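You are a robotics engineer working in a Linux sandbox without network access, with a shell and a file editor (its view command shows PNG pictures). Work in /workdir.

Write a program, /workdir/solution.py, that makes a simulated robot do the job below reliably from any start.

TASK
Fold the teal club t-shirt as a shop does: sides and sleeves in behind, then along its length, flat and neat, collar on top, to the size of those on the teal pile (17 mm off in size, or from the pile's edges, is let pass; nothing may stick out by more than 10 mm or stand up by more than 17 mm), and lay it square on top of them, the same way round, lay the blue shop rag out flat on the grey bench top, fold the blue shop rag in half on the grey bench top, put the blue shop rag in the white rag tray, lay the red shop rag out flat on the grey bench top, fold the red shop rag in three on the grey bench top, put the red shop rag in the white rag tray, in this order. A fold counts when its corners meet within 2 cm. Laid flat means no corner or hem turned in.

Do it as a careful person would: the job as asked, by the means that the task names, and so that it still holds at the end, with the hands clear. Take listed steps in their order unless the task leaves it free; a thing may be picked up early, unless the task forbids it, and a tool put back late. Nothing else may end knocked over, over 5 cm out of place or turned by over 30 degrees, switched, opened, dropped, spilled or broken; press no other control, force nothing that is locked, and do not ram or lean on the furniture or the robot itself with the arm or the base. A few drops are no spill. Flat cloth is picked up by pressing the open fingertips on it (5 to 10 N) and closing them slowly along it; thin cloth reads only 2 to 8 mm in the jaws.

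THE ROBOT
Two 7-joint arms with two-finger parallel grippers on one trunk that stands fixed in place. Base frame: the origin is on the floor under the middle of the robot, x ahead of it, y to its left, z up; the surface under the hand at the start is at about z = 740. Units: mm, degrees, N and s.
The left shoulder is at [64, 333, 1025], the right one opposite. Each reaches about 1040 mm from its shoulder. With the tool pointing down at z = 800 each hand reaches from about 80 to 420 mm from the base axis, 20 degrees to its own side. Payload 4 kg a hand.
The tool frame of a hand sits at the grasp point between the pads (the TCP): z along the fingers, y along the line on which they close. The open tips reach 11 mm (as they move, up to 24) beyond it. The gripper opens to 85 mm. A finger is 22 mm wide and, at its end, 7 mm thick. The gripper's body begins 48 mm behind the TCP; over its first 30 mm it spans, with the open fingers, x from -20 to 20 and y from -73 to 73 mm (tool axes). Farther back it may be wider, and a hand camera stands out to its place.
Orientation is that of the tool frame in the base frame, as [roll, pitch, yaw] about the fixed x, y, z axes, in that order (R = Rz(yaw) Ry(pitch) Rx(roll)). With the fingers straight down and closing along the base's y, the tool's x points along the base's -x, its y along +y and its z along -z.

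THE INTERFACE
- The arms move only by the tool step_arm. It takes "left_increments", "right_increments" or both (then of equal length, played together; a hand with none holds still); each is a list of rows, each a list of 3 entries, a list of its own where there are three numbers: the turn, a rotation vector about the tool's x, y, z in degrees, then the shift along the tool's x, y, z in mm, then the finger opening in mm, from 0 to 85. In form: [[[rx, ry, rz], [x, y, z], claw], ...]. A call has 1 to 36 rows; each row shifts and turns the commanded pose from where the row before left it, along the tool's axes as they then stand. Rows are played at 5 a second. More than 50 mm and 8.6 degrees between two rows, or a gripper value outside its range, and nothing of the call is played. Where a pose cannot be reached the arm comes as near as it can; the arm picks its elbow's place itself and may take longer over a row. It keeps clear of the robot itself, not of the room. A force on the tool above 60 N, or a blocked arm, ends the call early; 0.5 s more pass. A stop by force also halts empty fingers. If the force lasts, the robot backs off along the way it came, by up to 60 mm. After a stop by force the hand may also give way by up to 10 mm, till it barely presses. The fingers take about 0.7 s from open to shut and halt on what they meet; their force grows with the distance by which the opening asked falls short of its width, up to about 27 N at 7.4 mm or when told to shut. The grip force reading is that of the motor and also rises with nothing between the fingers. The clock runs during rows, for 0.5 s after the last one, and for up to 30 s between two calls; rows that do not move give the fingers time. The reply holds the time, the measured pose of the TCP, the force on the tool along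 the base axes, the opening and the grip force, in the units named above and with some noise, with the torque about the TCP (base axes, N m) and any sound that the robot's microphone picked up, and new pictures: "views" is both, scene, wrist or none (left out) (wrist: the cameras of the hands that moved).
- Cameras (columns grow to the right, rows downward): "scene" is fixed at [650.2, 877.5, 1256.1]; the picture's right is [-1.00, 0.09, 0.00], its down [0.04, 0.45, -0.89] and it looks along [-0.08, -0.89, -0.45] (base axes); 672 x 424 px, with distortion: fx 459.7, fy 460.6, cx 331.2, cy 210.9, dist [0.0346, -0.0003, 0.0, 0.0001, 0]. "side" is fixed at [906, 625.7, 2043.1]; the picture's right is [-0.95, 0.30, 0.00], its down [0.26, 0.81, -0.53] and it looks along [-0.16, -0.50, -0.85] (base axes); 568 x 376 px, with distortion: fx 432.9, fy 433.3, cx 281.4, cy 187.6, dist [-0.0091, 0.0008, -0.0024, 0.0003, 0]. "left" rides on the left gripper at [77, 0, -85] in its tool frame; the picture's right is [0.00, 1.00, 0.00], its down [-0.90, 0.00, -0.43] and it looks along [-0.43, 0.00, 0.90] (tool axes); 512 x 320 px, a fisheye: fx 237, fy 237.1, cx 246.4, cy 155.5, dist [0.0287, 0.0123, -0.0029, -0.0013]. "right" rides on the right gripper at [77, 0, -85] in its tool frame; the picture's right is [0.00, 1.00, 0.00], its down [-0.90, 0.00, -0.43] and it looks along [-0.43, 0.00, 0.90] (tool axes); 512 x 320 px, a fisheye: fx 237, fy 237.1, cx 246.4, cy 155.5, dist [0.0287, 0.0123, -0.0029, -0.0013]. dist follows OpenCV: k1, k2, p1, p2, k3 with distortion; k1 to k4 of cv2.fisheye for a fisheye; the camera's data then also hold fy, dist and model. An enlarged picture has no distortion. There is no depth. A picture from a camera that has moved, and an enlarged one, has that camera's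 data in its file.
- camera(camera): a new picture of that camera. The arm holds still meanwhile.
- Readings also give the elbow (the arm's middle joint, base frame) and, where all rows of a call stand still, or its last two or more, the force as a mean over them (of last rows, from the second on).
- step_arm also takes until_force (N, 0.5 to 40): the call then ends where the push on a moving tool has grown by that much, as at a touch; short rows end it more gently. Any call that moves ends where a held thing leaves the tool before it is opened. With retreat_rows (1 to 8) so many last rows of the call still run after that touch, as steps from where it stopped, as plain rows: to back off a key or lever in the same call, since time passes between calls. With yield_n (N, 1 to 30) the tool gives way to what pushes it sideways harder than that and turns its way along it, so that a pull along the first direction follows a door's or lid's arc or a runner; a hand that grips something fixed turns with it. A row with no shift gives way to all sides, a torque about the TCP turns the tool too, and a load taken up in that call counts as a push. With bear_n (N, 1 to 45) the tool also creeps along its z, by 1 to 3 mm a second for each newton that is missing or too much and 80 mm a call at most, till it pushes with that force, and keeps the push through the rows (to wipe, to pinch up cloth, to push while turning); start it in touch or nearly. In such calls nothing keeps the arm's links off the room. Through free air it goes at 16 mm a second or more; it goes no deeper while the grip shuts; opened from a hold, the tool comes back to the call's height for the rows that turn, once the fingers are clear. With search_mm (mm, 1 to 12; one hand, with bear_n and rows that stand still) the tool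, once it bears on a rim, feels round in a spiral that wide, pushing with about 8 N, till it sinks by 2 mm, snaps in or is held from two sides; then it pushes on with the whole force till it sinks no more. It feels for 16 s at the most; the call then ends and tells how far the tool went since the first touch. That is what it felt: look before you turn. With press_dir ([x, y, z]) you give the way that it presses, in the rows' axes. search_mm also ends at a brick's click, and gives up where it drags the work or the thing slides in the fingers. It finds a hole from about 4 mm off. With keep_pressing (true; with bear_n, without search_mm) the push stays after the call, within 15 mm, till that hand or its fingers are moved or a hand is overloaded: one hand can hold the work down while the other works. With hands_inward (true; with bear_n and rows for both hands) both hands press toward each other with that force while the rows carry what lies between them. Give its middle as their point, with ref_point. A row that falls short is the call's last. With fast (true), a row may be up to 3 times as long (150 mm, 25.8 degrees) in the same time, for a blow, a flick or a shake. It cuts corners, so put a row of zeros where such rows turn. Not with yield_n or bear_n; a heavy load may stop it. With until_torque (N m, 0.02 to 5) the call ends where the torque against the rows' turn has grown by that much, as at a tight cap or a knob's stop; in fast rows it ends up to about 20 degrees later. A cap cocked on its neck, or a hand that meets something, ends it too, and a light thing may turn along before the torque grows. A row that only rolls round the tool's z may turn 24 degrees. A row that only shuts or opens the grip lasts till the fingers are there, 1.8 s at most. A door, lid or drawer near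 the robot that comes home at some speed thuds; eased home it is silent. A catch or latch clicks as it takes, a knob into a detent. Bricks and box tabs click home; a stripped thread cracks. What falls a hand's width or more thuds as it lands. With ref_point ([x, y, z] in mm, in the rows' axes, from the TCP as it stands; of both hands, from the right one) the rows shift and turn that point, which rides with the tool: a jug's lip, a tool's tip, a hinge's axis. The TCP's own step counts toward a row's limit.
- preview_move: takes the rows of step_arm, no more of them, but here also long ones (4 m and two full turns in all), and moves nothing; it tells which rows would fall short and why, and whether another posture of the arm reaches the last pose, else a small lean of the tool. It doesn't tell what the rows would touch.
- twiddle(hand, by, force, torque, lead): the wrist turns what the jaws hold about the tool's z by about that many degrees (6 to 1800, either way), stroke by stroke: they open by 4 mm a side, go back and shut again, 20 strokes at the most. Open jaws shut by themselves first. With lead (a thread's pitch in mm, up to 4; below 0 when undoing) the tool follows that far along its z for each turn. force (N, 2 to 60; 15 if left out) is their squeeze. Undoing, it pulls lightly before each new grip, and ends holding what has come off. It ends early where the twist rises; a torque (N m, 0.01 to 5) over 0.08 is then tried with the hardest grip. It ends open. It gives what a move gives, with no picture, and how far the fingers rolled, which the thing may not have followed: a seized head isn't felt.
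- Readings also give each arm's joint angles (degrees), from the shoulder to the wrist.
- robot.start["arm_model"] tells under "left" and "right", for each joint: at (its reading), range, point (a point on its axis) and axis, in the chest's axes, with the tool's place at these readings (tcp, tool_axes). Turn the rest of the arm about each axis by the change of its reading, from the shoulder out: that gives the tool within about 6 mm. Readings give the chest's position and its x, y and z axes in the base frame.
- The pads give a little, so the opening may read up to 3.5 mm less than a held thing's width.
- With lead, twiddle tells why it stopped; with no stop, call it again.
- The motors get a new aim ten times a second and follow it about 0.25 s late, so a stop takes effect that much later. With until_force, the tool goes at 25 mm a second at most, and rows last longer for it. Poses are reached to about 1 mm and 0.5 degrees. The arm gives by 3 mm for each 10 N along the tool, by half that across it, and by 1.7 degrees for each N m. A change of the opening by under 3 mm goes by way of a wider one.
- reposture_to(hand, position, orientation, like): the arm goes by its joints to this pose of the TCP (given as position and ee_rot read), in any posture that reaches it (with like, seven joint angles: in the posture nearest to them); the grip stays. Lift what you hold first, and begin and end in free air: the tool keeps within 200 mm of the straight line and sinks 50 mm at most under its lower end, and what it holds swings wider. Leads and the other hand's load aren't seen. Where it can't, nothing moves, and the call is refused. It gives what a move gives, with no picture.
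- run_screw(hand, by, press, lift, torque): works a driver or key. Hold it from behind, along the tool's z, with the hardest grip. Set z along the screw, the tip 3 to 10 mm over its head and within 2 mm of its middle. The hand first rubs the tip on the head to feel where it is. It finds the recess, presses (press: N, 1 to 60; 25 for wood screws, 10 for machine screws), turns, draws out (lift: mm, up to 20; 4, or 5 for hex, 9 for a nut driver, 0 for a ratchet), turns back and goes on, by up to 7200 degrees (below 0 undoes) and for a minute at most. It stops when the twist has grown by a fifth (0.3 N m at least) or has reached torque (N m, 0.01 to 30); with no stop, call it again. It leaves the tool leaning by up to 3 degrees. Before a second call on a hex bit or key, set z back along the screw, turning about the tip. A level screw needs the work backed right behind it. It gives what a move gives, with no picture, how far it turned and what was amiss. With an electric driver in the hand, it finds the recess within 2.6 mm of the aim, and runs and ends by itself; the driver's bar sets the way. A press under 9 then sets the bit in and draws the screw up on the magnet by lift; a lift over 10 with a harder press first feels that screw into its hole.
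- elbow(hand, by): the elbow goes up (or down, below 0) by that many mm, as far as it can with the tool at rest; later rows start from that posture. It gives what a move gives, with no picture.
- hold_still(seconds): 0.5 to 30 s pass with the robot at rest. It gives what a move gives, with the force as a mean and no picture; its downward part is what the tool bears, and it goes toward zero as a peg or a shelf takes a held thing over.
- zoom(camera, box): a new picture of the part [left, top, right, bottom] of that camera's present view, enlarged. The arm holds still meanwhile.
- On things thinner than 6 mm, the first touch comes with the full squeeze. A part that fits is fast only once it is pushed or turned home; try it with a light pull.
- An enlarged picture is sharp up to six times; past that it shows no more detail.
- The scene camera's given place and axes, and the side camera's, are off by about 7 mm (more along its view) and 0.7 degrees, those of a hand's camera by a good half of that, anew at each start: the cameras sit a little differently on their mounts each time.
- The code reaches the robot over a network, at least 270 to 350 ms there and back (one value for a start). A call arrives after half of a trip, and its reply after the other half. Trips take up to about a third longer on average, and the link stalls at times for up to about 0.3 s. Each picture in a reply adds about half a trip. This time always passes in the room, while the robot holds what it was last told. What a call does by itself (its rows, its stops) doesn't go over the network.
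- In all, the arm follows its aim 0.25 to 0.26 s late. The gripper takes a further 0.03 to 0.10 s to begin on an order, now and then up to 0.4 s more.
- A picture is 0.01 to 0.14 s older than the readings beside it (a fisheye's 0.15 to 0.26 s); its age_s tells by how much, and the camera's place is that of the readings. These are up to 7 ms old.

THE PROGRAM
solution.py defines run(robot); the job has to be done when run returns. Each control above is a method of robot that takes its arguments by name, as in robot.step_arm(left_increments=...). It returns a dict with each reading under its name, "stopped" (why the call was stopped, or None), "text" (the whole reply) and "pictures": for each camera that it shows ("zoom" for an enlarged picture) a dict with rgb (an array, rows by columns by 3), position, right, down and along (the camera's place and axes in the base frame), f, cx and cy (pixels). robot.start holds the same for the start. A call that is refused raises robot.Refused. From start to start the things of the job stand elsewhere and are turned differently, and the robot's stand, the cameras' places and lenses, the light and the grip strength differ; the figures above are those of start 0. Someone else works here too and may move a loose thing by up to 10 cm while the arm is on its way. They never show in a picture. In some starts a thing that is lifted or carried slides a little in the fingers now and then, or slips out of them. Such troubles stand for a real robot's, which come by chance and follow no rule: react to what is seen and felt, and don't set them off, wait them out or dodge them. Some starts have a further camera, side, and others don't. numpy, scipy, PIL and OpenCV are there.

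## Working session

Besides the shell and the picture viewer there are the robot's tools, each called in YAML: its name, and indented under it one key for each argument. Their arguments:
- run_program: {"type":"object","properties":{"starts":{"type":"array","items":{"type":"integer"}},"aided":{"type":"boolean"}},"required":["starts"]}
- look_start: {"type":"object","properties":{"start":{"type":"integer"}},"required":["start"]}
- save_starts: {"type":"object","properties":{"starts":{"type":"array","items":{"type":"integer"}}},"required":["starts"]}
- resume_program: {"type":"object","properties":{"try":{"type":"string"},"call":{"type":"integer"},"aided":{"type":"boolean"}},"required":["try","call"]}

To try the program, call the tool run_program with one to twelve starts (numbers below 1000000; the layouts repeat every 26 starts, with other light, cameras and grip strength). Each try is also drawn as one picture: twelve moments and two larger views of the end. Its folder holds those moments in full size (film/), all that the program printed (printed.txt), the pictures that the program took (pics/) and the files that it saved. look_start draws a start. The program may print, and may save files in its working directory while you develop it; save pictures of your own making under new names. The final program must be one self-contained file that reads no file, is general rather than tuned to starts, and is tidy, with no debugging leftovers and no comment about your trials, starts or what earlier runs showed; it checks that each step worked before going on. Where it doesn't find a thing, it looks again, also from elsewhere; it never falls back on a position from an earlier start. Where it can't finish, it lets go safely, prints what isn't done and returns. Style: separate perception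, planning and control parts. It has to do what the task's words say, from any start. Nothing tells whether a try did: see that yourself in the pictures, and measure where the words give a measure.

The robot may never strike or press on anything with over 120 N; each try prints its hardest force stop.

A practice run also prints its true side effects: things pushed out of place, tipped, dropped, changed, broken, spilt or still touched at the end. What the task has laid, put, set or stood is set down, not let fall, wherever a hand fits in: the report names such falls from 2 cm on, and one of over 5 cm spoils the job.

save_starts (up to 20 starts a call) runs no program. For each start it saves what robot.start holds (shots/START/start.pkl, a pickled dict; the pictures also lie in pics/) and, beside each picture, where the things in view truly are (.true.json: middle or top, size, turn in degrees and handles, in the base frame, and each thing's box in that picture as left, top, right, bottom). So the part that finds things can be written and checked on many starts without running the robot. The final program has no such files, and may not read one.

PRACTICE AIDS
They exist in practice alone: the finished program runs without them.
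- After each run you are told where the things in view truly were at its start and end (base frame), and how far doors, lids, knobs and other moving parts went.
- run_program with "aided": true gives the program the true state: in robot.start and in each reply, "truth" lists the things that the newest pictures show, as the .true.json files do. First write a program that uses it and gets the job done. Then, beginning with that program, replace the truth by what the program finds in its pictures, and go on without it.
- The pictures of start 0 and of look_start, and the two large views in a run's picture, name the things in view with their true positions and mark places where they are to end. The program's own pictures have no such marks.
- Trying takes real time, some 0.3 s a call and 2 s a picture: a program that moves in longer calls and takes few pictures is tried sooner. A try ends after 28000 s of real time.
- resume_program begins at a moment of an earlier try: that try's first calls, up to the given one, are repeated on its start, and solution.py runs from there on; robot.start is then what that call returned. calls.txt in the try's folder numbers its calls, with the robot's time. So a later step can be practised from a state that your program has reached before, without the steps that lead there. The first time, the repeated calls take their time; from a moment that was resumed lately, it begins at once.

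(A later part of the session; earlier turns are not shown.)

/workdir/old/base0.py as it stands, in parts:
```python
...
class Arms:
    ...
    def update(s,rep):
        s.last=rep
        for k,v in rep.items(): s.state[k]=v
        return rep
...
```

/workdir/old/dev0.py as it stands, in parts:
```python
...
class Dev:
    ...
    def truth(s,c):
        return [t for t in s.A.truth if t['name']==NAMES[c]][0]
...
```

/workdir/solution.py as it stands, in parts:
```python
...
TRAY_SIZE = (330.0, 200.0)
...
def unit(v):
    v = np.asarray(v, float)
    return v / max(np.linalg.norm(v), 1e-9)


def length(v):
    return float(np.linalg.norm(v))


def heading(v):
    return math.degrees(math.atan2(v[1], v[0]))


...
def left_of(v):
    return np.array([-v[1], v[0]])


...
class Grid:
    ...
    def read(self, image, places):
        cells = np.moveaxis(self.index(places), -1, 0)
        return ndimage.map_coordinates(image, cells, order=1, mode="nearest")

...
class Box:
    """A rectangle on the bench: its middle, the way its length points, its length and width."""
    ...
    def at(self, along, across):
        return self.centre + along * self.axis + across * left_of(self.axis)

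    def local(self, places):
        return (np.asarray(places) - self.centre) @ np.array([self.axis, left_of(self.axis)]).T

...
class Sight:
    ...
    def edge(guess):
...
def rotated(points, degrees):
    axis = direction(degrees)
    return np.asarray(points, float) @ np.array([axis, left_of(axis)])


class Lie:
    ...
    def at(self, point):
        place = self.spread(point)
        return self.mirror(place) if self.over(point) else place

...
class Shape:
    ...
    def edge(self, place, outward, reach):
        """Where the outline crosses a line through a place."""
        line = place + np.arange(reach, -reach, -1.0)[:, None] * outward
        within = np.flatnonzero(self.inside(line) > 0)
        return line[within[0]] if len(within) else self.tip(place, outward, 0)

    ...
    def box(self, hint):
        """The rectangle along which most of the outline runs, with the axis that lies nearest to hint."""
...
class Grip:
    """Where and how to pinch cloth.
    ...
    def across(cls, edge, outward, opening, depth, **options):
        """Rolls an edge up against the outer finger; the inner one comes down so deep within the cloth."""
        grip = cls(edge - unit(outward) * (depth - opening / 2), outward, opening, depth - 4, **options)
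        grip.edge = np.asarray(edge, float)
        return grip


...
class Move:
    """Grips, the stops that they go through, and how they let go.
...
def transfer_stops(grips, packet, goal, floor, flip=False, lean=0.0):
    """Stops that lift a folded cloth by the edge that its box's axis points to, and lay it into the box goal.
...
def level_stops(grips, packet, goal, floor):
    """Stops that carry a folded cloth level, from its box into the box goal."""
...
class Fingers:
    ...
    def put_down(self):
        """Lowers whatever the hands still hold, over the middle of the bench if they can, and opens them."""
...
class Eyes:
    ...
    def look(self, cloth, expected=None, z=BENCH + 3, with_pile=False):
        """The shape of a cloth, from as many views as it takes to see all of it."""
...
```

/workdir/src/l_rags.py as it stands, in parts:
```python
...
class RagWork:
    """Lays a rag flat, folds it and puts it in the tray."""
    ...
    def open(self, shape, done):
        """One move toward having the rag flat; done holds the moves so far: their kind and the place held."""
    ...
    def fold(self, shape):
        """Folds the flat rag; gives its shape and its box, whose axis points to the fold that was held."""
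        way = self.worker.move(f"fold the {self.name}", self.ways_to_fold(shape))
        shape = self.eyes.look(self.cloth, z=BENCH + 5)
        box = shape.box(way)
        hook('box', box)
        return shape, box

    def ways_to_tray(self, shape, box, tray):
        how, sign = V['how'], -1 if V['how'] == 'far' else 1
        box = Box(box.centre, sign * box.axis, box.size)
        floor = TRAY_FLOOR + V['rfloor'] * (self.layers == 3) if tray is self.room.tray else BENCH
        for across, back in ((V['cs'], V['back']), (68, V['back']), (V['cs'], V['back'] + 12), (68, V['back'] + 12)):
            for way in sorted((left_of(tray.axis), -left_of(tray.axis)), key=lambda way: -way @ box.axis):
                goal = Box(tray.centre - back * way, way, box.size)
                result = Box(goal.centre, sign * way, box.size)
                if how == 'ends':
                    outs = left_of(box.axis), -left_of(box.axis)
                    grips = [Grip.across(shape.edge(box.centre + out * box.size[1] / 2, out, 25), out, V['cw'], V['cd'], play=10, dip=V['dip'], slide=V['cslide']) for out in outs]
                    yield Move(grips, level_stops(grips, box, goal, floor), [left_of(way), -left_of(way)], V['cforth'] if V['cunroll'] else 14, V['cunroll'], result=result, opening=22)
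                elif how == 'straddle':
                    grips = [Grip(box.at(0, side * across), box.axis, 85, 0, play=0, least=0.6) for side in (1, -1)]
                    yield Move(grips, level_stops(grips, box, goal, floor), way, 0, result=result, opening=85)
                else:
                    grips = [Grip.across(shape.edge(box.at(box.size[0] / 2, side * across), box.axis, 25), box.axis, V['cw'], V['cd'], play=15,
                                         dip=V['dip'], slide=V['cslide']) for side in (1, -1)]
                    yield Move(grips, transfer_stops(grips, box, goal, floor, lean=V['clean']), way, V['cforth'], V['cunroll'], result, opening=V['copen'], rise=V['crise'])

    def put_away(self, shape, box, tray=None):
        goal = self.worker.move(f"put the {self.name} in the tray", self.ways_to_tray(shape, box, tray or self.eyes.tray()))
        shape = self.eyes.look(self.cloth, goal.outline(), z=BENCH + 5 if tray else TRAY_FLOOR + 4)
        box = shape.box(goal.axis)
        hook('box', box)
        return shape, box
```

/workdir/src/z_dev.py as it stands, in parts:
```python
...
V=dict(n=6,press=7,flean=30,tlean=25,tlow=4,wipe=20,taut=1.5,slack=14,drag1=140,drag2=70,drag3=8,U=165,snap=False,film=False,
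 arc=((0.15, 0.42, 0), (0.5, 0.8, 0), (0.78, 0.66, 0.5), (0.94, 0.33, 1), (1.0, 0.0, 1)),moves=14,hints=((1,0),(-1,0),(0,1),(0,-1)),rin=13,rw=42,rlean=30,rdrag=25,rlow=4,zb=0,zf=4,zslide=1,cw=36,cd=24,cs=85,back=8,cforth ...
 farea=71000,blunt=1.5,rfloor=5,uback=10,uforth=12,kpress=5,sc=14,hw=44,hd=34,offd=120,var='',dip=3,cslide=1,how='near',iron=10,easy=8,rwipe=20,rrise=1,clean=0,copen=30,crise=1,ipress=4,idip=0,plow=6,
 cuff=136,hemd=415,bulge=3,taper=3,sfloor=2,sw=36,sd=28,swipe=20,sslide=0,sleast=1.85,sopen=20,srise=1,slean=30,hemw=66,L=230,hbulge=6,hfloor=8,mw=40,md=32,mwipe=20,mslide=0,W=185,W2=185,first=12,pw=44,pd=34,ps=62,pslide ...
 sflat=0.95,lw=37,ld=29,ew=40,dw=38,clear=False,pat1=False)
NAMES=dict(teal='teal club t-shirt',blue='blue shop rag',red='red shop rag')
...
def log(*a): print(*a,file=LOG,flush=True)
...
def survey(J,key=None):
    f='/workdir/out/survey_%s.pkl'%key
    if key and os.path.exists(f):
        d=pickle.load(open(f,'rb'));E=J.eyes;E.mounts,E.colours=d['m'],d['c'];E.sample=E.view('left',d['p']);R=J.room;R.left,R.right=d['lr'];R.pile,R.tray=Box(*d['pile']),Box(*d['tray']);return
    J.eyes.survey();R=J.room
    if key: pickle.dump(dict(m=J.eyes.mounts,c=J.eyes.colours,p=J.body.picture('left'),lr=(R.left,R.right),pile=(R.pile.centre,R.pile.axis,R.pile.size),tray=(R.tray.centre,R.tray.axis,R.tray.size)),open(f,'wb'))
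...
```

```bash
cd /workdir; cat tools/t_rag2.py; python3 tools/t_rag2.py 026 | cut -c1-220; cat tools/t_rc.py
```

```text
import sys,glob,re;sys.path.insert(0,'tools');from load import load;load(globals());from shape import stored
np.set_printoptions(precision=0,suppress=True,linewidth=220)
rows=[]
for f in [g for a in sys.argv[1:] for g in sorted(glob.glob(f'runs/{a}*/log.txt'))]:
    last='';var='';pin=laid='';prev=None;flat=None
    for l in open(f):
        if l.startswith('VAR'): var=l[4:].strip()
        if l.startswith('PLAN'): last=l.split('#')[0][5:];plan=l
        if l.startswith('PINCHED'): pin=' '.join(l.split()[1:])
        if l.startswith('LAID'): laid=' '.join(l.split()[1:])
        if l.startswith('TROUBLE') and re.match('(fold|put) the (blue|red)',last): rows.append((var,f[5:-8]+' '+l.strip()+' '+pin));last=''
        if l.startswith('LOOK') and l.split()[2]!='teal':
            n=int(l.split()[1])
            if re.match('(fold|put) the (blue|red)',last):
                sh,d=stored(globals(),f.replace('log.txt','s%02d.pkl'%n));t=d['truth'];lay=int(var[1])
                b=Box.around(sh.rim,(1,0));b=sh.box(b.axis if b.size[0]<b.size[1] else left_of(b.axis));L=b.local(sh.rim)
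                w=[sum((sh.edge(b.at(g*b.size[0]/2,y),g*b.axis,45)-b.centre)@b.axis*g for g in(1,-1)) for y in(-120,-60,0,60,120)]
                out=max((np.abs(L)-b.size/2).max(0));gap=-sh.inside(b.outline()).min()
                P=np.array(t['own_corners'],float);C=b.local(P[:,:2])
                if last[0]=='f':
                    m=np.array(re.findall(r'\[\s*(-?\d+)\.\s+(-?\d+)\.\] \[[^\]]*\] -> \[\s*(-?\d+)\.\s+(-?\d+)\.\]',plan),float);way=unit((m[:,2:]-m[:,:2]).mean(0))
                    P0=np.array(stored(globals(),f.replace('log.txt','s%02d.pkl'%pn))[1]['truth']['own_corners'],float);b0=stored(globals(),f.replace('log.txt','s%02d.pkl'%pn))[0].box(way);L0=b0.local(P0[:,:2]);o=np.lexsort((L0[:,1]>0,L0[:,0]>0))
                    pre='flat '+str(np.linalg.norm(np.abs(L0[o])-136,axis=1))
                else: pre='from '+str(prev)
                C=C[o];sg=-np.sign(C[:2,0].mean());E=np.c_[sg*C[:,0]+b.size[0]/2,b.size[1]/2-np.abs(C[:,1])]
                if lay==2: D=np.array([length(C[0]-C[2]),length(C[1]-C[3])])
                else: E[2:,0]=b.size[0]-E[2:,0];D=np.linalg.norm(E,axis=1)
                prev=D
                rows.append((var,' '.join(str(x) for x in(f[5:-8].replace('_start',':')+':%d'%n,'OK ' if D.max()<20 else 'BAD',D,pre,'top',E[:2].ravel(),'bot',E[2:].ravel(),'box',b.size,'w',np.array(w),'o%.0f g%.0f'%(out,gap),'a%.1f'%(sh.area/1000),'h%d'%(t['top_z']-740),'pin',pin,'/',laid))))
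            pn=n;last=''
for v,r in sorted(rows): print(v,r)
F2.0 026:11:19 OK  [15.  5.] flat [ 4.  3. 10.  3.] top [-0.  0. -1.  6.] bot [ 6. 14.  0.  1.] box [135. 275.] w [136. 134. 135. 134. 134.] o3 g2 a37.5 h19 pin 3.0 2.4 / 3.0 2.4
F2.0 026:15:29 BAD [ 1. 34.] flat [ 4.  6.  5. 16.] top [-1.  1.  2. 12.] bot [-2.  2. 32. 27.] box [135. 277.] w [127. 134. 134. 137. 136.] o3 g5 a37.4 h54 pin 2.4 6.2 / 2.4 4.6
F2.0 026:7:15 BAD [ 2. 22.] flat [3. 2. 1. 4.] top [ 2.  4. -0.  0.] bot [ 3.  2. 22.  1.] box [138. 276.] w [132. 141. 139. 139. 134.] o4 g12 a38.1 h14 pin 2.4 2.3 / 2.4 2.3
F2.1 026:0:17 OK  [ 3. 17.] flat [4. 4. 3. 4.] top [ 3.  2. -0.  1.] bot [ 0.  2. 17.  1.] box [137. 275.] w [138. 138. 137. 136. 135.] o2 g4 a38.1 h16 pin 2.3 2.1 / 2.3 2.1
F2.1 026:11:30 OK  [9. 5.] flat [1. 1. 5. 6.] top [1. 6. 1. 3.] bot [ 3. -3. -0.  8.] box [136. 275.] w [136. 138. 136. 136. 134.] o1 g4 a37.7 h13 pin 2.4 2.6 / 2.4 2.6
F2.1 026:3:10 OK  [8. 4.] flat [3. 6. 3. 2.] top [1. 6. 2. 4.] bot [ 0. -2.  0.  1.] box [135. 275.] w [134. 136. 135. 137. 134.] o2 g3 a37.3 h18 pin 2.1 2.4 / 2.1 2.4
F2.1 026:7:22 OK  [3. 9.] flat [3. 3. 4. 3.] top [2. 6. 2. 3.] bot [ 3.  3.  8. 10.] box [136. 276.] w [134. 136. 138. 136. 134.] o1 g5 a37.9 h22 pin 2.4 2.1 / 2.4 2.1
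F2.2 026:15:16 BAD [42. 27.] flat [10.  5.  5. 13.] top [ 8. 16. 11. -6.] bot [42. -9. 20. 19.] box [144. 278.] w [150. 152. 144. 138. 137.] o9 g16 a40.2 h17 pin 4.1 2.4 / 2.5 2.4
F2.2 026:3:19 BAD [25.  3.] flat [ 2.  3. 23.  5.] top [2. 2. 2. 3.] bot [24. 13.  4.  1.] box [136. 273.] w [133. 135. 135. 136. 135.] o3 g4 a37.4 h17 pin 2.2 2.3 / 2.2 2.3
F3.0 026:19:14 OK  [ 9. 10.  3.  7.] flat [2. 4. 4. 4.] top [ 8.  3. -0. 10.] bot [ 2. -2. -2.  7.] box [102. 277.] w [102. 104. 102. 101.  92.] o2 g11 a28.2 h18 pin 6.5 6.6 / 2.5 2.4
F3.0 026:5:29 OK  [7. 9. 7. 5.] flat [3. 5. 7. 5.] top [7. 1. 8. 5.] bot [7. 2. 1. 5.] box [ 92. 274.] w [86. 91. 93. 89. 82.] o4 g8 a24.7 h32 pin 2.7 2.3 / 2.7 2.3
F3.0 026:8:15 OK  [ 7.  5.  5. 13.] flat [1. 3. 4. 5.] top [ 6.  3. -2.  5.] bot [-0. -5. -5. 12.] box [112. 279.] w [118. 114. 112. 109. 106.] o4 g9 a31.2 h20 pin 2.0 2.3 / 2.0 2.3
F3.0 026:8:27 OK  [ 3.  7. 10.  7.] flat [3. 4. 6. 4.] top [ 3. -1.  7.  0.] bot [ 0. 10. -6. -2.] box [102. 277.] w [104. 102. 102. 101. 101.] o3 g6 a28.5 h23 pin 7.0 6.6 / 2.5 2.3
F3.1 026:14:34 BAD [ 9. 30. 13.  2.] flat [2. 8. 1. 2.] top [-3.  8. 21. 22.] bot [ 5. 12.  2.  1.] box [ 99. 282.] w [ 89. 101. 101.  95. 100.] o8 g25 a27.6 h36 pin 2.1 2.5 / 2.1 2.5
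F3.1 026:19:22 OK  [15.  5.  5.  4.] flat [3. 1. 3. 6.] top [11. 10. -2.  4.] bot [ 5.  0. -1.  4.] box [ 99. 276.] w [101. 101.  97. 100.  87.] o3 g11 a27.3 h37 pin 8.7 7.3 / 2.3 2.4
F3.1 026:8:30 OK  [13. 18. 14.  4.] flat [4. 6. 3. 3.] top [12. -6.  6. 17.] bot [ 8. 11. -3.  1.] box [107. 282.] w [104. 111. 108. 102.  90.] o5 g16 a29.1 h25 pin 2.7 1.9 / 2.7 1.1
F3.1 026_start8 TROUBLE the fingers are empty 4.9 5.2
F3.1 026_start8 TROUBLE the fingers are empty 9.2 6.3
F3.2 026:19:33 BAD [16.  3. 17. 28.] flat [ 2.  3.  6. 18.] top [ 6. 15. -2.  2.] bot [16. -6. 14. 25.] box [ 98. 280.] w [99. 99. 95. 92. 94.] o5 g17 a27.2 h22 pin 2.3 2.0 / 2.3 2.0
F3.2 026:5:17 BAD [38.  6. 21. 31.] flat [ 6.  2.  3. 16.] top [24. 29.  2.  5.] bot [20. -7.  7. 31.] box [ 95. 284.] w [93. 95. 98. 81. 67.] o4 g19 a24.8 h38 pin 2.0 2.3 / 2.0 1.7
F3.2 026:8:12 OK  [ 4. 13.  3.  3.] flat [6. 3. 4. 2.] top [ 2. -4. -3. 13.] bot [ 2.  2. -2.  1.] box [108. 278.] w [105. 108. 107. 107. 104.] o3 g8 a30.0 h29 pin 2.0 6.1 / 1.8 2.0
F3.2 026:8:23 OK  [13. 17. 17.  9.] flat [2. 8. 5. 5.] top [12. -2. 13. 10.] bot [ 9. 14. -9. -2.] box [118. 284.] w [105. 114. 121. 121. 112.] o5 g17 a32.7 h34 pin 6.9 1.7 / 2.2 1.7
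F3.2 026:8:34 OK  [10.  3.  2.  4.] flat [3. 3. 1. 1.] top [ 9.  5.  3. -2.] bot [-1.  2. -1.  4.] box [104. 276.] w [ 99. 104. 105. 105. 102.] o2 g5 a28.9 h21 pin 2.7 1.9 / 2.7 1.9
T2.0.0 026:7:23 BAD [28. 39.] from [3. 9.] top [ 0. 28. 30. -7.] bot [ 3. -0. -1. 16.] box [134. 281.] w [138. 136. 133. 133. 130.] o7 g15 a37.9 h18 pin 5.5 2.3 / 2.0 2.3
T2.0.0 026_start3 TROUBLE stopped in row 3 (left hand): the held thing left the tool; the commanded pose is now the measured one 5.5 7.3
T2.0.1 026:11:32 BAD [24. 15.] from [20.  6.] top [ 4. 19. 13. -2.] bot [ 3. -5.  3. 10.] box [133. 280.] w [121. 130. 133. 134. 128.] o4 g15 a36.4 h26 pin 7.7 2.3 / 2.2 2.3
T2.0.1 026:15:18 BAD [43. 27.] from [39. 30.] top [10. 17.  6. -6.] bot [43. -9. 27. 12.] box [142. 277.] w [139. 148. 143. 138. 137.] o7 g15 a39.2 h21 pin 2.4 2.8 / 2.4 2.8
T2.1.0 026:0:18 OK  [4. 1.] from [ 3. 17.] top [ 4.  4.  1. -0.] bot [2. 1. 2. 1.] box [138. 276.] w [136. 136. 139. 137. 135.] o1 g5 a38.0 h13 pin 4.7 7.1 / 1.9 2.3
T2.1.0 026:11:20 BAD [32. 30.] from [15.  5.] top [18. -8.  0. 22.] bot [ 8. 23. 13. -5.] box [132. 283.] w [126. 135. 133. 130. 129.] o9 g19 a36.2 h24 pin 7.5 6.5 / 1.8 1.9
T2.1.0 026:15:30 BAD [33. 39.] from [ 1. 34.] top [ 1. 44.  1.  6.] bot [-12.  13.  10.  44.] box [121. 255.] w [120. 125. 119. 112.  83.] o9 g20 a30.0 h52 pin 6.6 1.8 / 5.7 1.8
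T2.1.0 026:3:20 BAD [31. 32.] from [25.  3.] top [-1. 16. 32.  0.] bot [30. 16.  1.  3.] box [134. 274.] w [136. 133. 134. 135. 134.] o3 g12 a37.0 h27 pin 3.0 7.9 / 3.0 1.8
T2.1.1 026:7:24 BAD [42. 23.] from [28. 39.] top [ 4. 40. 12. -3.] bot [ 3. -2.  3. 18.] box [129. 279.] w [130. 128. 128. 132. 131.] o8 g12 a36.3 h21 pin 2.6 2.4 / 2.6 2.4
T2.2.0 026:7:16 OK  [13. 13.] from [ 2. 22.] top [ 1. 10.  5. -1.] bot [ 8. -2.  2. 12.] box [136. 279.] w [133. 135. 136. 136. 135.] o3 g8 a38.2 h16 pin 7.5 2.3 / 1.9 2.3
T2.2.1 026:11:21 BAD [36. 21.] from [32. 30.] top [26. -9. -2. 20.] bot [ 7. 22.  4. -0.] box [133. 282.] w [134. 133. 133. 130. 130.] o10 g24 a37.0 h23 pin 4.8 6.9 / 2.1 2.4
T2.2.1 026_start0 TROUBLE the fingers are empty 0.1 2.5
T2.2.1 026_start3 TROUBLE the fingers are empty 2.0 0.1
T2.3.0 026:11:31 BAD [20.  6.] from [9. 5.] top [2. 8. 1. 3.] bot [18. -4. -2.  8.] box [136. 276.] w [136. 136. 136. 137. 131.] o1 g7 a37.8 h17 pin 2.4 2.7 / 2.4 1.8
T2.3.0 026:15:17 BAD [39. 30.] from [42. 27.] top [  4.  19.  15. -10.] bot [35. -5. 37. 11.] box [143. 279.] w [150. 152. 143. 126. 125.] o9 g16 a38.9 h35 pin 5.4 2.4 / 2.5 2.4
T2.3.1 026:7:17 BAD [11. 26.] from [13. 13.] top [ 1. 12. 10. -3.] bot [ 6.  2. -5. 18.] box [136. 279.] w [132. 136. 136. 136. 136.] o5 g10 a37.9 h16 pin 5.9 4.3 / 2.5 2.4
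T3.0.0 026:5:18 BAD [28.  6.  7. 19.] from [38.  6. 21. 31.] top [26. 12. -4.  4.] bot [-7.  2. -1. 19.] box [ 91. 279.] w [97. 91. 95. 80. 72.] o6 g27 a24.5 h35 pin 3.0 6.9 / 4.1 5.7
T3.1.1 026:5:19 BAD [39. 12. 79. 20.] from [28.  6.  7. 19.] top [ 38.   6. -10.   7.] bot [ 78. -11.   2.  20.] box [103. 271.] w [114. 110.  98.  99.  94.] o10 g16 a28.0 h28 pin 2.4 8.3 / 2.4 8.3
T3.2.0 026_start19 TROUBLE the fingers are empty 0.0 2.0
T3.2.0 026_start5 TROUBLE stopped in row 17 (left hand): the arm was blocked; the commanded pose is now the measured one 2.5 4.9
T3.4.0 026:19:34 BAD [ 50.  49.  64. 127.] from [16.  3. 17. 28.] top [  2.  50.  44. -21.] bot [ 62.  18.  64. 110.] box [115. 279.] w [ 82.  83. 129. 134.  98.] o34 g33 a30.1 h51 pin 6.6 7.3 / 2.5 2.5
import sys,glob,re;sys.path.insert(0,'tools');from load import load;load(globals());from shape import stored
sc=float(sys.argv[1]);ims=[]
for a in sys.argv[2:]:
    r,s,n=a.split(':');sh,d=stored(globals(),f'runs/{r}_start{s}/s{int(n):02d}.pkl');t=d['truth'];im=cv2.imdecode(d['colours'],1)
    b=Box.around(sh.rim,(1,0));b=sh.box(b.axis if b.size[0]<b.size[1]+30 else left_of(b.axis))
    X,Y=np.meshgrid(np.arange(b.size[0]/2+16,-b.size[0]/2-16,-1/sc),np.arange(155,-155,-1/sc),indexing='ij');P=b.centre+X[...,None]*b.axis+Y[...,None]*left_of(b.axis)
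    o=np.clip(cv2.remap(im,sh.grid.index(P)[...,::-1].astype(np.float32),None,cv2.INTER_CUBIC)*1.5,0,255).astype(np.uint8)
    if t:
        for c in t['own_corners']:
            l=b.local(c[:2]);p=(int((155-l[1])*sc),int((b.size[0]/2+16-l[0])*sc));cv2.circle(o,p,3,(0,255,0),-1);cv2.putText(o,'%d'%(c[2]-740),(p[0]+(4 if p[0]<200 else -24),p[1]+14),0,0.45,(0,255,255),1)
    cv2.putText(o,a,(int(120*sc),14),0,0.5,(0,255,255),1);ims.append(o)
k=int(2000/ims[0].shape[1]);R=[]
for i in range(0,len(ims),k):
    r=ims[i:i+k];H=max(x.shape[0] for x in r);R.append(np.hstack([np.pad(x,((0,H-x.shape[0]),(0,2),(0,0))) for x in r]))
W=max(r.shape[1] for r in R);cv2.imwrite('out/c.png',np.vstack([np.pad(r,((0,2),(0,W-r.shape[1]),(0,0))) for r in R]))
```

```bash
cd /workdir; python3 tools/t_rc.py 2 026:7:22 026:7:23 026:7:24 026:11:19 026:11:20 026:11:21 026:11:30 026:11:31 026:11:32 026:0:17 026:0:18 026:7:16; python3 tools/t_rag2.py 022 023 024 025 2>/dev/null | grep '^T\|from' | cut -c1-220
```

```text
(no output)
```

View /workdir/out/c.png

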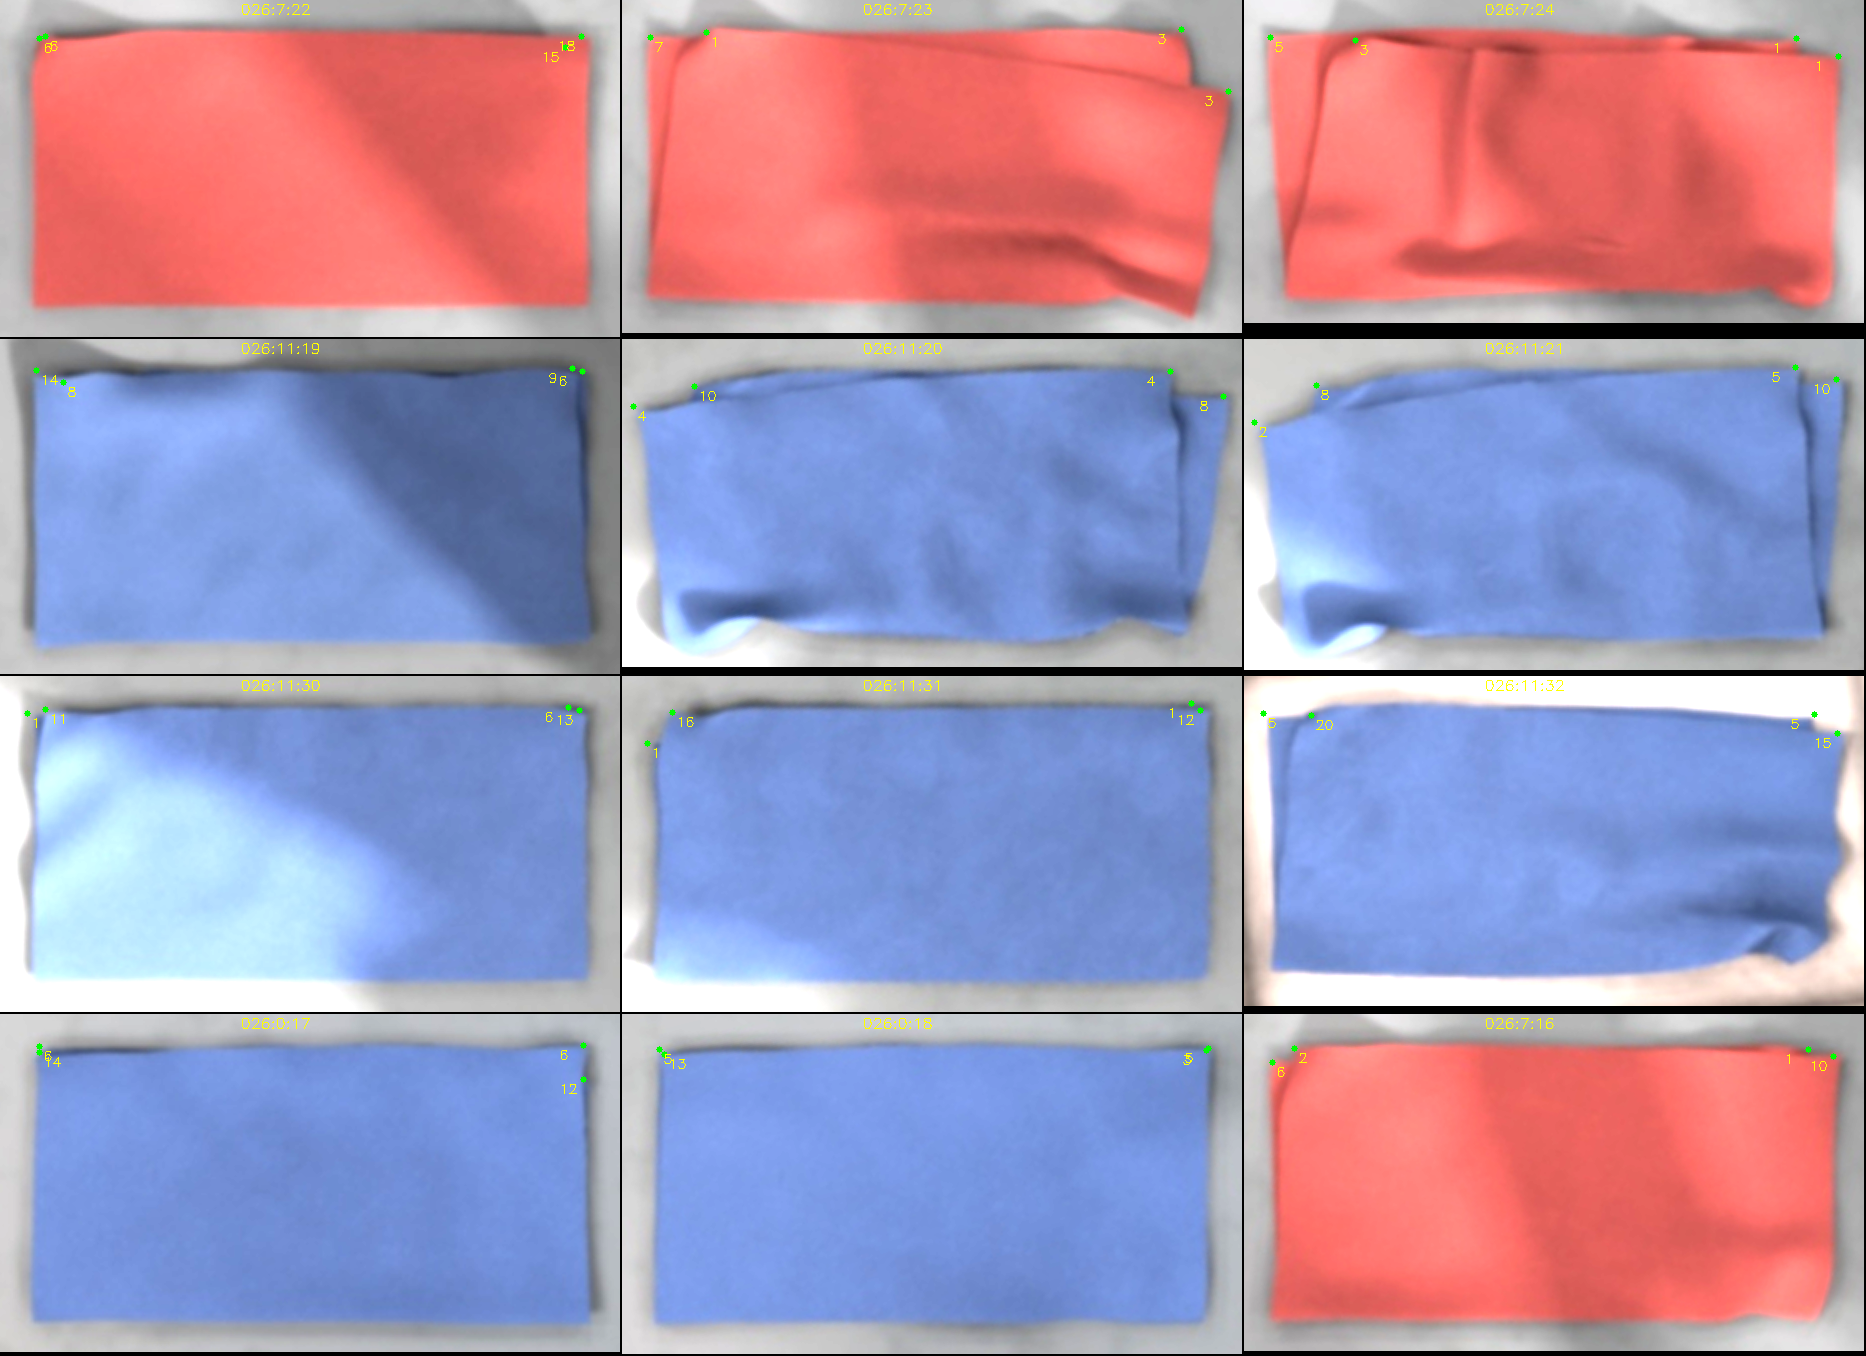

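```bash
cd /workdir; ls runs | tail -15; for s in 3 8 19 7 11; do echo == $s; grep -n "^FLAT\|^VAR" -B3 runs/026_start$s/log.txt | grep "LOOK\|VAR\|FLAWS" | head -3 | cut -c1-150; grep -m1 "^VAR" -B6 runs/026_start$s/log.txt | grep '#' | tail -1 | cut -c1-60; done; cat tools/b.sh; ls exp; grep -l "survey(J" exp/*; tail -5 runs/026_start3/calls.txt | cut -c1-200
```

```text
023_start9
024_start0
025_start1
026_start0
026_start1
026_start11
026_start14
026_start15
026_start19
026_start2
026_start3
026_start5
026_start7
026_start8
026_start9
== 3
104-LOOK 9 red t 196.7 area 73946 views 2 [[410.0, 187.0, 741.0], [415.0, -86.0, 741.0], [683.0, -79.0, 743.0], [684.0, 187.0, 741.0]] None open 1.0 t
106-FLAWS [271.3 272.1] [9.5 6.4 1.7 0.7]
108:VAR F2.1
  #68 zoom left  t 
== 8
108-LOOK 9 blue t 190.1 area 75476 views 2 [[634.0, 279.0, 741.0], [370.0, 248.0, 743.0], [390.0, -24.0, 741.0], [662.0, 3.0, 748.0]] None open 1.0 to
110-FLAWS [273.8 275.1] [2.5 0.7 0.9 7.8]
112:VAR F3.1
  #72 zoom left  t 
== 19
163-LOOK 13 red t 287.6 area 74802 views 3 [[429.0, -6.0, 741.0], [433.0, 266.0, 741.0], [701.0, 257.0, 741.0], [699.0, -9.0, 756.0]] None open 0.99 t
165-FLAWS [272.4 274.3] [11.6 -0.6  9.2  9.6]
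167:VAR F3.0
  #105 zoom left  t 
== 7
181-LOOK 14 red t 296.2 area 75773 views 2 [[336.0, 111.0, 742.0], [324.0, -156.0, 747.0], [597.0, -173.0, 741.0], [605.0, 98.0, 741.0]] None open 1.0
183-FLAWS [274.9 275.4] [9.3 1.5 7.6 5.7]
185:VAR F2.0
  #117 zoom left  t 
== 11
241-LOOK 18 blue t 450.4 area 74533 views 2 [[571.0, 238.0, 742.0], [576.0, -32.0, 744.0], [307.0, -42.0, 742.0], [304.0, 221.0, 757.0]] None open 0.9
243-FLAWS [272.9 274.8] [3.4 8.  4.1 9. ]
245:VAR F2.0
  #148 zoom left  t 
#!/bin/bash
cd /workdir; cat src/[a-y]_*.py src/dev_starts.py src/z_dev.py exp/$1.py > solution.py
e1.py
e10.py
e11.py
e12.py
e13.py
e14.py
e15.py
e16.py
e17.py
e18.py
e19.py
e2.py
e20.py
e21.py
e3.py
e4.py
e5.py
e6.py
e7.py
e8.py
e9.py
rg.py
t1.py
t2.py
t3.py
t4.py
t5.py
exp/e11.py
exp/e12.py
exp/e13.py
exp/e14.py
exp/e15.py
exp/t1.py
exp/t2.py
exp/t4.py
310 870.6 s step_arm
311 874.5 s step_arm
312 875.5 s step_arm
313 880.0 s step_arm
314 881.0 s step_arm
```

```bash
cd /workdir; cat exp/e15.py | head -40; grep -n "MODEL" -r src exp tools | cut -c1-120 | head; cat src/dev_starts.py | cut -c1-200; sed -n 66,70p runs/026_start3/calls.txt;  sed -n 70,74p runs/026_start8/calls.txt; ls out/*.pkl; cat tools/seq.py; ls tools
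```

```text
def see(J,c,exp=None,hint=(1,0),z=BENCH+3):
    shape=J.eyes.look(c,exp,z);box=shape.box(hint);hook('box',box);return shape,box
def ridge(shape,box,at,slide):
    n=left_of(box.axis)
    return [Grip(shape.edge(box.at(at,s*box.size[1]/2),s*n,25)-s*n*V['rin'],box.axis,box.axis,V['rw'],V['rw']/2,10,-slide*box.axis*V['rw']/2) for s in(1,-1)]
def half(J,shape,box):
    G=ridge(shape,box,0,0);held=np.array([g.held for g in G]);hang=136-V['rw']/2;a=box.axis;ln=np.tile(-V['rlean']*a,(2,1))
    st=[Stop(held,BENCH+hang*0.6,pace=25),Stop(held,BENCH+hang+20,pace=25),Stop(held+a*(0.3*hang),BENCH+hang*0.92,pace=15),Stop(held+a*(0.8*hang+V['rdrag']*0.7),BENCH+hang*0.35,pace=15,lean=ln),Stop(held+a*(hang+V['rdrag']),BENCH+V['rlow'],pace=15,lean=ln)]
    H=J.holds(G,st);hook('plan','half',G,H,st);J.move(H,st,[a,a])
def zed(J,shape,box):
    G=ridge(shape,box,box.size[0]/6,1)
    J.fold(G,[g.spot-box.axis*(box.size[0]*2/3-V['zb']) for g in G],BENCH+V['zf'])
def carry(J,shape,box,kind):
    tray=J.room.tray;n=left_of(box.axis);E=[(shape.edge(box.at(box.size[0]/2,s*V['cs']),box.axis,25),s) for s in(1,-1)]
    G=[Grip.along(e,box.axis,-s*n) if kind=='along' else Grip.across(e,box.axis) for e,s in E];flip=kind!='along'
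    way=left_of(tray.axis);way=way*np.sign(way@box.axis)*(-1 if flip else 1);goal=Box(tray.centre,way,box.size)
    st=transfer_stops(G,box,goal,flip,BENCH+4);H=J.holds(G,st);hook('plan','transfer',G,H,st);J.fingers.pinch(H,st);J.fingers.carry(H,st,first=True)
    if flip: J.fingers.let_go(H,[way,way])
    else: J.fingers.spread(H,st[-1])
    return goal
V.update(rin=11,rw=40,rlean=30,rdrag=25,rlow=4,zb=8,zf=4,cs=108,wipe=20,flean=30)
def trial(J,spots,opening,tilt,slide,press,n):
    b=J.body;H=HANDS;yaw=dict(left=90,right=270)
    P={h:tool_at((*spots[h],BENCH+9),yaw[h],(tilt,0),fingertips(opening)) for h in H}
    if b.pose('left')[2]>900: b.travel(P,dict.fromkeys(H,opening))
    else: b.go({h:[shifted(P[h],up=12),P[h]] for h in H},openings=dict.fromkeys(H,opening))
    T0={h:np.array(b.reply[h+'_ft_torque']) for h in H}
    b.play({h:[shifted(b.pose(h),(0.3*(k%2),0),-2.5*min(k+1,2)) for k in range(4)] for h in H},bear_n=press)
    m={h:(b.reply[h+'_force'][2],np.array(b.reply[h+'_ft_torque'])[1],b.pose(h)[4],b.tip(h)[2]) for h in H}
    sh=np.r_[np.linspace(1,0,n+1)[1:],0]
    for _ in range(2):
        if not b.play({h:[shifted(b.pose(h),((1-s)*slide*opening/2+0.3*(k%2),0)) for k,s in enumerate(sh)] for h in H},dict.fromkeys(H,sh*opening),bear_n=press): break
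        sh=np.zeros(3)
    log('TRIAL open',opening,'tilt',tilt,'slide',slide,'press',press,'n',n,*['| %s Fz %.1f arm %.0f lean %.1f tip %.1f -> w %.1f Fz %.1f'%(h[0],m[h][0],-m[h][1]/m[h][0]*1000,m[h][2],m[h][3],b.width(h),b.reply[h+'_force'][2]) for h in H])
    sh=np.array([0.2,0.4,0.6,0.8,1,1]);o=opening*1.15
    if b.play({h:[shifted(b.pose(h),(-s*slide*o/2+0.3*(k%2),0)) for k,s in enumerate(sh)] for h in H},dict.fromkeys(H,sh*o),bear_n=press): b.play({h:[b.pose(h)]*3 for h in H},dict.fromkeys(H,o))
    b.follow({h:[shifted(b.pose(h),up=14)] for h in H})
def main(J,start):
    survey(J,'15');c='blue';rng=np.random.default_rng(1)
src/z_dev.py:94:        r=robot.hold_still(seconds=0.5);D['R'].start={'chest position':[0.1,-0.1,1024.8],**robot.start,*
src/dev_starts.py:2:MODEL={'left': {'at': [50.53, 36.9, 9.95, 54.94, -5.95, 88.58, 137.61], 'range': [[-175.0, 175.0], [
STARTS={(650, 877): 0, (368, 1019): 1, (719, 995): 2, (594, 866): 3, (836, 913): 4, (213, 876): 5, (208, 975): 6, (867, 913): 7, (447, 957): 8, (177, 936): 9, (176, 955): 10, (202, 929): 11, (178, 833
MODEL={'left': {'at': [50.53, 36.9, 9.95, 54.94, -5.95, 88.58, 137.61], 'range': [[-175.0, 175.0], [-126.0, 126.0], [-175.0, 175.0], [2.0, 145.0], [-175.0, 175.0], [-117.0, 117.0], [-175.0, 175.0]], '
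66 196.7 s step_arm
67 197.0 s camera
68 197.6 s zoom
69 202.8 s step_arm
70 207.3 s step_arm
70 190.1 s step_arm
71 190.4 s camera
72 190.9 s zoom
73 196.1 s step_arm
74 204.9 s step_arm
out/cs_021.pkl
out/layouts.pkl
out/mounts.pkl
out/survey_15.pkl
out/survey_m0.pkl
out/survey_m14.pkl
out/survey_m15.pkl
out/survey_m19.pkl
out/survey_m2.pkl
import sys,pickle,cv2,numpy as np
# seq.py scale run:start:a-b[,c] ...  one row each
sc=float(sys.argv[1]);R=[]
for a in sys.argv[2:]:
    ims=[]
    for part in a.split('+'):
        r,s,ns=part.split(':');N=[]
        for p in ns.split(','):
            q=[int(v) for v in p.split('-')];N+=range(q[0],q[-1]+1)
        for n in N:
            d=pickle.load(open(f'runs/{r}_start{s}/s{n:02d}.pkl','rb'));im=cv2.imdecode(d['colours'],1)
            m=np.unpackbits(d['mask'])[:np.prod(d['shape'])].reshape(d['shape']);ys,xs=np.nonzero(m)
            im=im[max(ys.min()-12,0):ys.max()+12,max(xs.min()-12,0):xs.max()+12]
            im=cv2.resize(im,None,fx=sc,fy=sc,interpolation=cv2.INTER_AREA if sc<1 else cv2.INTER_CUBIC);im=np.clip(im*1.3,0,255).astype(np.uint8)
            t=d['truth'];cv2.putText(im,'%s:%d'%(s,n)+(' h%d'%(t['top_z']-740) if t else ''),(2,12),0,0.45,(0,255,255),1);ims.append(im)
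    H=max(i.shape[0] for i in ims);R.append(np.hstack([np.pad(i,((0,H-i.shape[0]),(0,2),(0,0))) for i in ims]))
W=max(r.shape[1] for r in R)
im=np.vstack([np.pad(r,((0,2),(0,W-r.shape[1]),(0,0))) for r in R]);cv2.imwrite('out/c.png',im);print(im.shape)
b.sh
crop.py
dd.py
grid.py
load.py
m.sh
mock.py
mont.py
overview.py
rows.py
seq.py
shape.py
sheet.py
sum.sh
t_cal.py
t_col.py
t_corn.py
t_cs.py
t_cv.py
t_fit.py
t_fl.py
t_flat.py
t_half.py
t_lay.py
t_lies.py
t_map.py
t_pile.py
t_pink.py
t_rag.py
t_rag2.py
t_rc.py
t_red.py
t_sh.py
t_things.py
t_w.py
```

```bash
cd /workdir; python3 - <<'E'
import re
p='src/l_rags.py';s=open(p).read()
s=s.replace("""                elif how == 'straddle':
                    grips = [Grip(box.at(0, side * across), box.axis, 85, 0, play=0, least=0.6) for side in (1, -1)]
                    yield Move(grips, level_stops(grips, box, goal, floor), way, 0, result=result, opening=85)
""","""                elif V['cin']:
                    outs = [unit(side * left_of(box.axis) + V['cdiag'] * box.axis) for side in (1, -1)]
                    along = np.mean([(shape.edge(box.at(box.size[0] / 2, across), box.axis, 25) - box.centre) @ box.axis for across in (-100, 100)]) - V['cin']
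                    grips = [Grip.across(shape.edge(box.at(along, side * box.size[1] / 2), out, 25), out, V['cw'], V['cd'], play=10, dip=V['dip'], slide=V['cslide'])
                             for side, out in zip((1, -1), outs)]
                    yield Move(grips, transfer_stops(grips, box, goal, floor, lean=V['clean']), [rotated(out, heading(way) - heading(box.axis)) for out in outs],
                               V['cforth'], V['cunroll'], result, opening=V['copen'], rise=V['crise'])
""")
s=s.replace("V['cforth'] if V['cunroll'] else 14, V['cunroll'], result=result, opening=22)","V['cforth'], V['cunroll'], result=result, opening=V['copen'], rise=V['crise'])")
open(p,'w').write(s)
p='src/z_dev.py';s=open(p).read()
s=s.replace("rlean=30,rdrag=25,rlow=4,zb=0,zf=4,zslide=1,","rlean=30,rdrag=35,rlow=8,zb=-10,zf=4,zslide=0,cin=0,cdiag=0,")
open(p,'w').write(s)
E
cat > exp/e22.py <<'E'
def worst(J,W,shape,box,order):
    t=D['R'].truth[NAMES[W.cloth]];P=np.array(t['own_corners'],float);C=box.local(P[:,:2])[order]
    if W.layers==2: return np.array([length(C[0]-C[2]),length(C[1]-C[3])])
    sg=-np.sign(C[:2,0].mean());E=np.c_[sg*C[:,0]+box.size[0]/2,box.size[1]/2-np.abs(C[:,1])];E[2:,0]=box.size[0]-E[2:,0];return np.linalg.norm(E,axis=1)
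def main(J,start):
    k=int(open('/workdir/exp/count').read());open('/workdir/exp/count','w').write(str(k+1))
    S=eval(open('/workdir/exp/spec.txt').read().split('\n')[k]);R=D['R'];print(S);log('SPEC',S)
    survey(J,'s8');n=S.pop('n',2);reps=S.pop('reps',3);W=RagWork(J,'blue',n);film=S.pop('film',0);snap=S.pop('snap',0)
    if n==2: V.update(rwipe=16,rrise=4)
    V.update(S)
    shape=J.eyes.look('blue',np.array([[370,0],[660,0],[660,280],[370,280.]]));P0=np.array(R.truth[NAMES['blue']]['own_corners'],float);b0=shape.box((1,0))
    log('VAR F%d'%n);shape,box=W.fold(shape);L0=Box(b0.centre,box.axis,b0.size).local(P0[:,:2]);order=np.lexsort((L0[:,1]>0,L0[:,0]>0))
    print('fold',worst(J,W,shape,box,order),box.size,R.t)
    for i in range(reps):
        V.update(film=film>i,snap=snap>i);log('VAR T%d.%d'%(n,i))
        try: shape,box=W.put_away(shape,box,Box(np.array([520.,120]),left_of(rotated(box.axis,15*(-1)**i)),TRAY_SIZE))
        except Trouble as e: print('TROUBLE',e);log('TROUBLE',e);J.fingers.put_down();return
        w=worst(J,W,shape,box,order);print('T',i,w,box.size,'h',R.truth[NAMES['blue']]['top_z']-740,R.t)
        if w.max()>30: return
E
cat > exp/spec.txt <<'E'
dict(n=2,cin=9,cw=44,cd=34,cslide=0,dip=0,cunroll=False,cforth=20,copen=20,crise=2,snap=1)
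dict(n=3,how='ends',cw=44,cd=34,cslide=0,dip=0,cunroll=False,cforth=20,copen=20,crise=2,snap=1,film=1)
E
echo 0 > exp/count; tools/b.sh e22; python3 -c "import ast;ast.parse(open('solution.py').read())"
```

```text
(no output)
```

resume_program:
  try: "026_start8"
  call: 72
  aided: true

```text
start 8: the program ran to its end; ended at 238 s after 20 calls; force stops 0; side effects: none; picture: runs/027_start8/film.png
truly, at the start (base frame, mm): teal club t-shirt middle [430.0, 137.0, 772.0], its own corners (two of the hem, then the upper outer ends) [[428.0, 216.0, 741.0], [434.0, 144.0, 741.0], [330.0, 91.0, 741.0], [509.0, 189.0, 741.0]], the middle of its top edge [405.0, 54.0, 745.0], 21% lying open; blue shop rag middle [636.0, 497.0, 765.0], its own corners [[679.0, 426.0, 741.0], [665.0, 538.0, 741.0], [529.0, 528.0, 786.0], [575.0, 391.0, 750.0]], 27% lying open; grey bench top top [610.0, 90.0, 740.0], turned -90.0 degrees; white rag tray top [328.0, -214.0, 744.0], turned 87.0 degrees; red shop rag middle [587.0, -344.0, 761.0], its own corners [[575.0, -344.0, 741.0], [520.0, -306.0, 761.0], [517.0, -348.0, 768.0], [706.0, -402.0, 752.0]], 22% lying open; white rag tray middle [328.0, -214.0, 754.0], turned 87.0 degrees
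truly, at the end (base frame, mm): teal club t-shirt middle [817.0, 67.0, 754.0], its own corners (two of the hem, then the upper outer ends) [[801.0, 102.0, 748.0], [759.0, -142.0, 742.0], [823.0, -85.0, 757.0], [853.0, 268.0, 741.0]], the middle of its top edge [896.0, 40.0, 742.0], 40% lying open; blue shop rag middle [426.0, 117.0, 742.0], its own corners [[477.0, 263.0, 743.0], [475.0, 258.0, 741.0], [500.0, -16.0, 741.0], [503.0, -12.0, 749.0]], 52% lying open; grey bench top top [610.0, 90.0, 740.0], turned -90.0 degrees; white rag tray top [328.0, -214.0, 744.0], turned 87.0 degrees; red shop rag middle [587.0, -344.0, 761.0], its own corners [[575.0, -344.0, 741.0], [520.0, -306.0, 761.0], [517.0, -348.0, 768.0], [706.0, -402.0, 752.0]], 22% lying open; white rag tray middle [328.0, -214.0, 754.0], turned 87.0 degrees
{'n': 2, 'cin': 9, 'cw': 44, 'cd': 34, 'cslide': 0, 'dip': 0, 'cunroll': False, 'cforth': 20, 'copen': 20, 'crise': 2, 'snap': 1}
fold [5.4 5. ] [138.1 276.6] 236.6
TROUBLE the hands cannot put the blue rag in the tray
```

resume_program:
  try: "026_start8"
  call: 72
  aided: true

```text
start 8: the program ran to its end; ended at 249 s after 36 calls; force stops 0; side effects: none; picture: runs/028_start8/film.png
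truly, at the start (base frame, mm): teal club t-shirt middle [430.0, 137.0, 772.0], its own corners (two of the hem, then the upper outer ends) [[428.0, 216.0, 741.0], [434.0, 144.0, 741.0], [330.0, 91.0, 741.0], [509.0, 189.0, 741.0]], the middle of its top edge [405.0, 54.0, 745.0], 21% lying open; blue shop rag middle [636.0, 497.0, 765.0], its own corners [[679.0, 426.0, 741.0], [665.0, 538.0, 741.0], [529.0, 528.0, 786.0], [575.0, 391.0, 750.0]], 27% lying open; grey bench top top [610.0, 90.0, 740.0], turned -90.0 degrees; white rag tray top [328.0, -214.0, 744.0], turned 87.0 degrees; red shop rag middle [587.0, -344.0, 761.0], its own corners [[575.0, -344.0, 741.0], [520.0, -306.0, 761.0], [517.0, -348.0, 768.0], [706.0, -402.0, 752.0]], 22% lying open; white rag tray middle [328.0, -214.0, 754.0], turned 87.0 degrees
truly, at the end (base frame, mm): teal club t-shirt middle [817.0, 67.0, 754.0], its own corners (two of the hem, then the upper outer ends) [[801.0, 102.0, 748.0], [759.0, -142.0, 742.0], [823.0, -85.0, 757.0], [853.0, 268.0, 741.0]], the middle of its top edge [896.0, 40.0, 742.0], 40% lying open; blue shop rag middle [521.0, 96.0, 745.0], its own corners [[519.0, 257.0, 741.0], [386.0, 132.0, 741.0], [584.0, -50.0, 741.0], [629.0, 16.0, 752.0]], 50% lying open; grey bench top top [610.0, 90.0, 740.0], turned -90.0 degrees; white rag tray top [328.0, -214.0, 744.0], turned 87.0 degrees; red shop rag middle [587.0, -344.0, 761.0], its own corners [[575.0, -344.0, 741.0], [520.0, -306.0, 761.0], [517.0, -348.0, 768.0], [706.0, -402.0, 752.0]], 22% lying open; white rag tray middle [328.0, -214.0, 754.0], turned 87.0 degrees; folded club t-shirt middle [465.0, 477.0, 771.0], turned -90.0 degrees
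{'n': 3, 'how': 'ends', 'cw': 44, 'cd': 34, 'cslide': 0, 'dip': 0, 'cunroll': False, 'cforth': 20, 'copen': 20, 'crise': 2, 'snap': 1, 'film': 1}
fold [3.5 7.5 9.1 5.9] [ 99.4 277.8] 214.6
T 0 [29.5 24.1 27.9 46.5] [140.3 270.5] h 20.0 247.8
```

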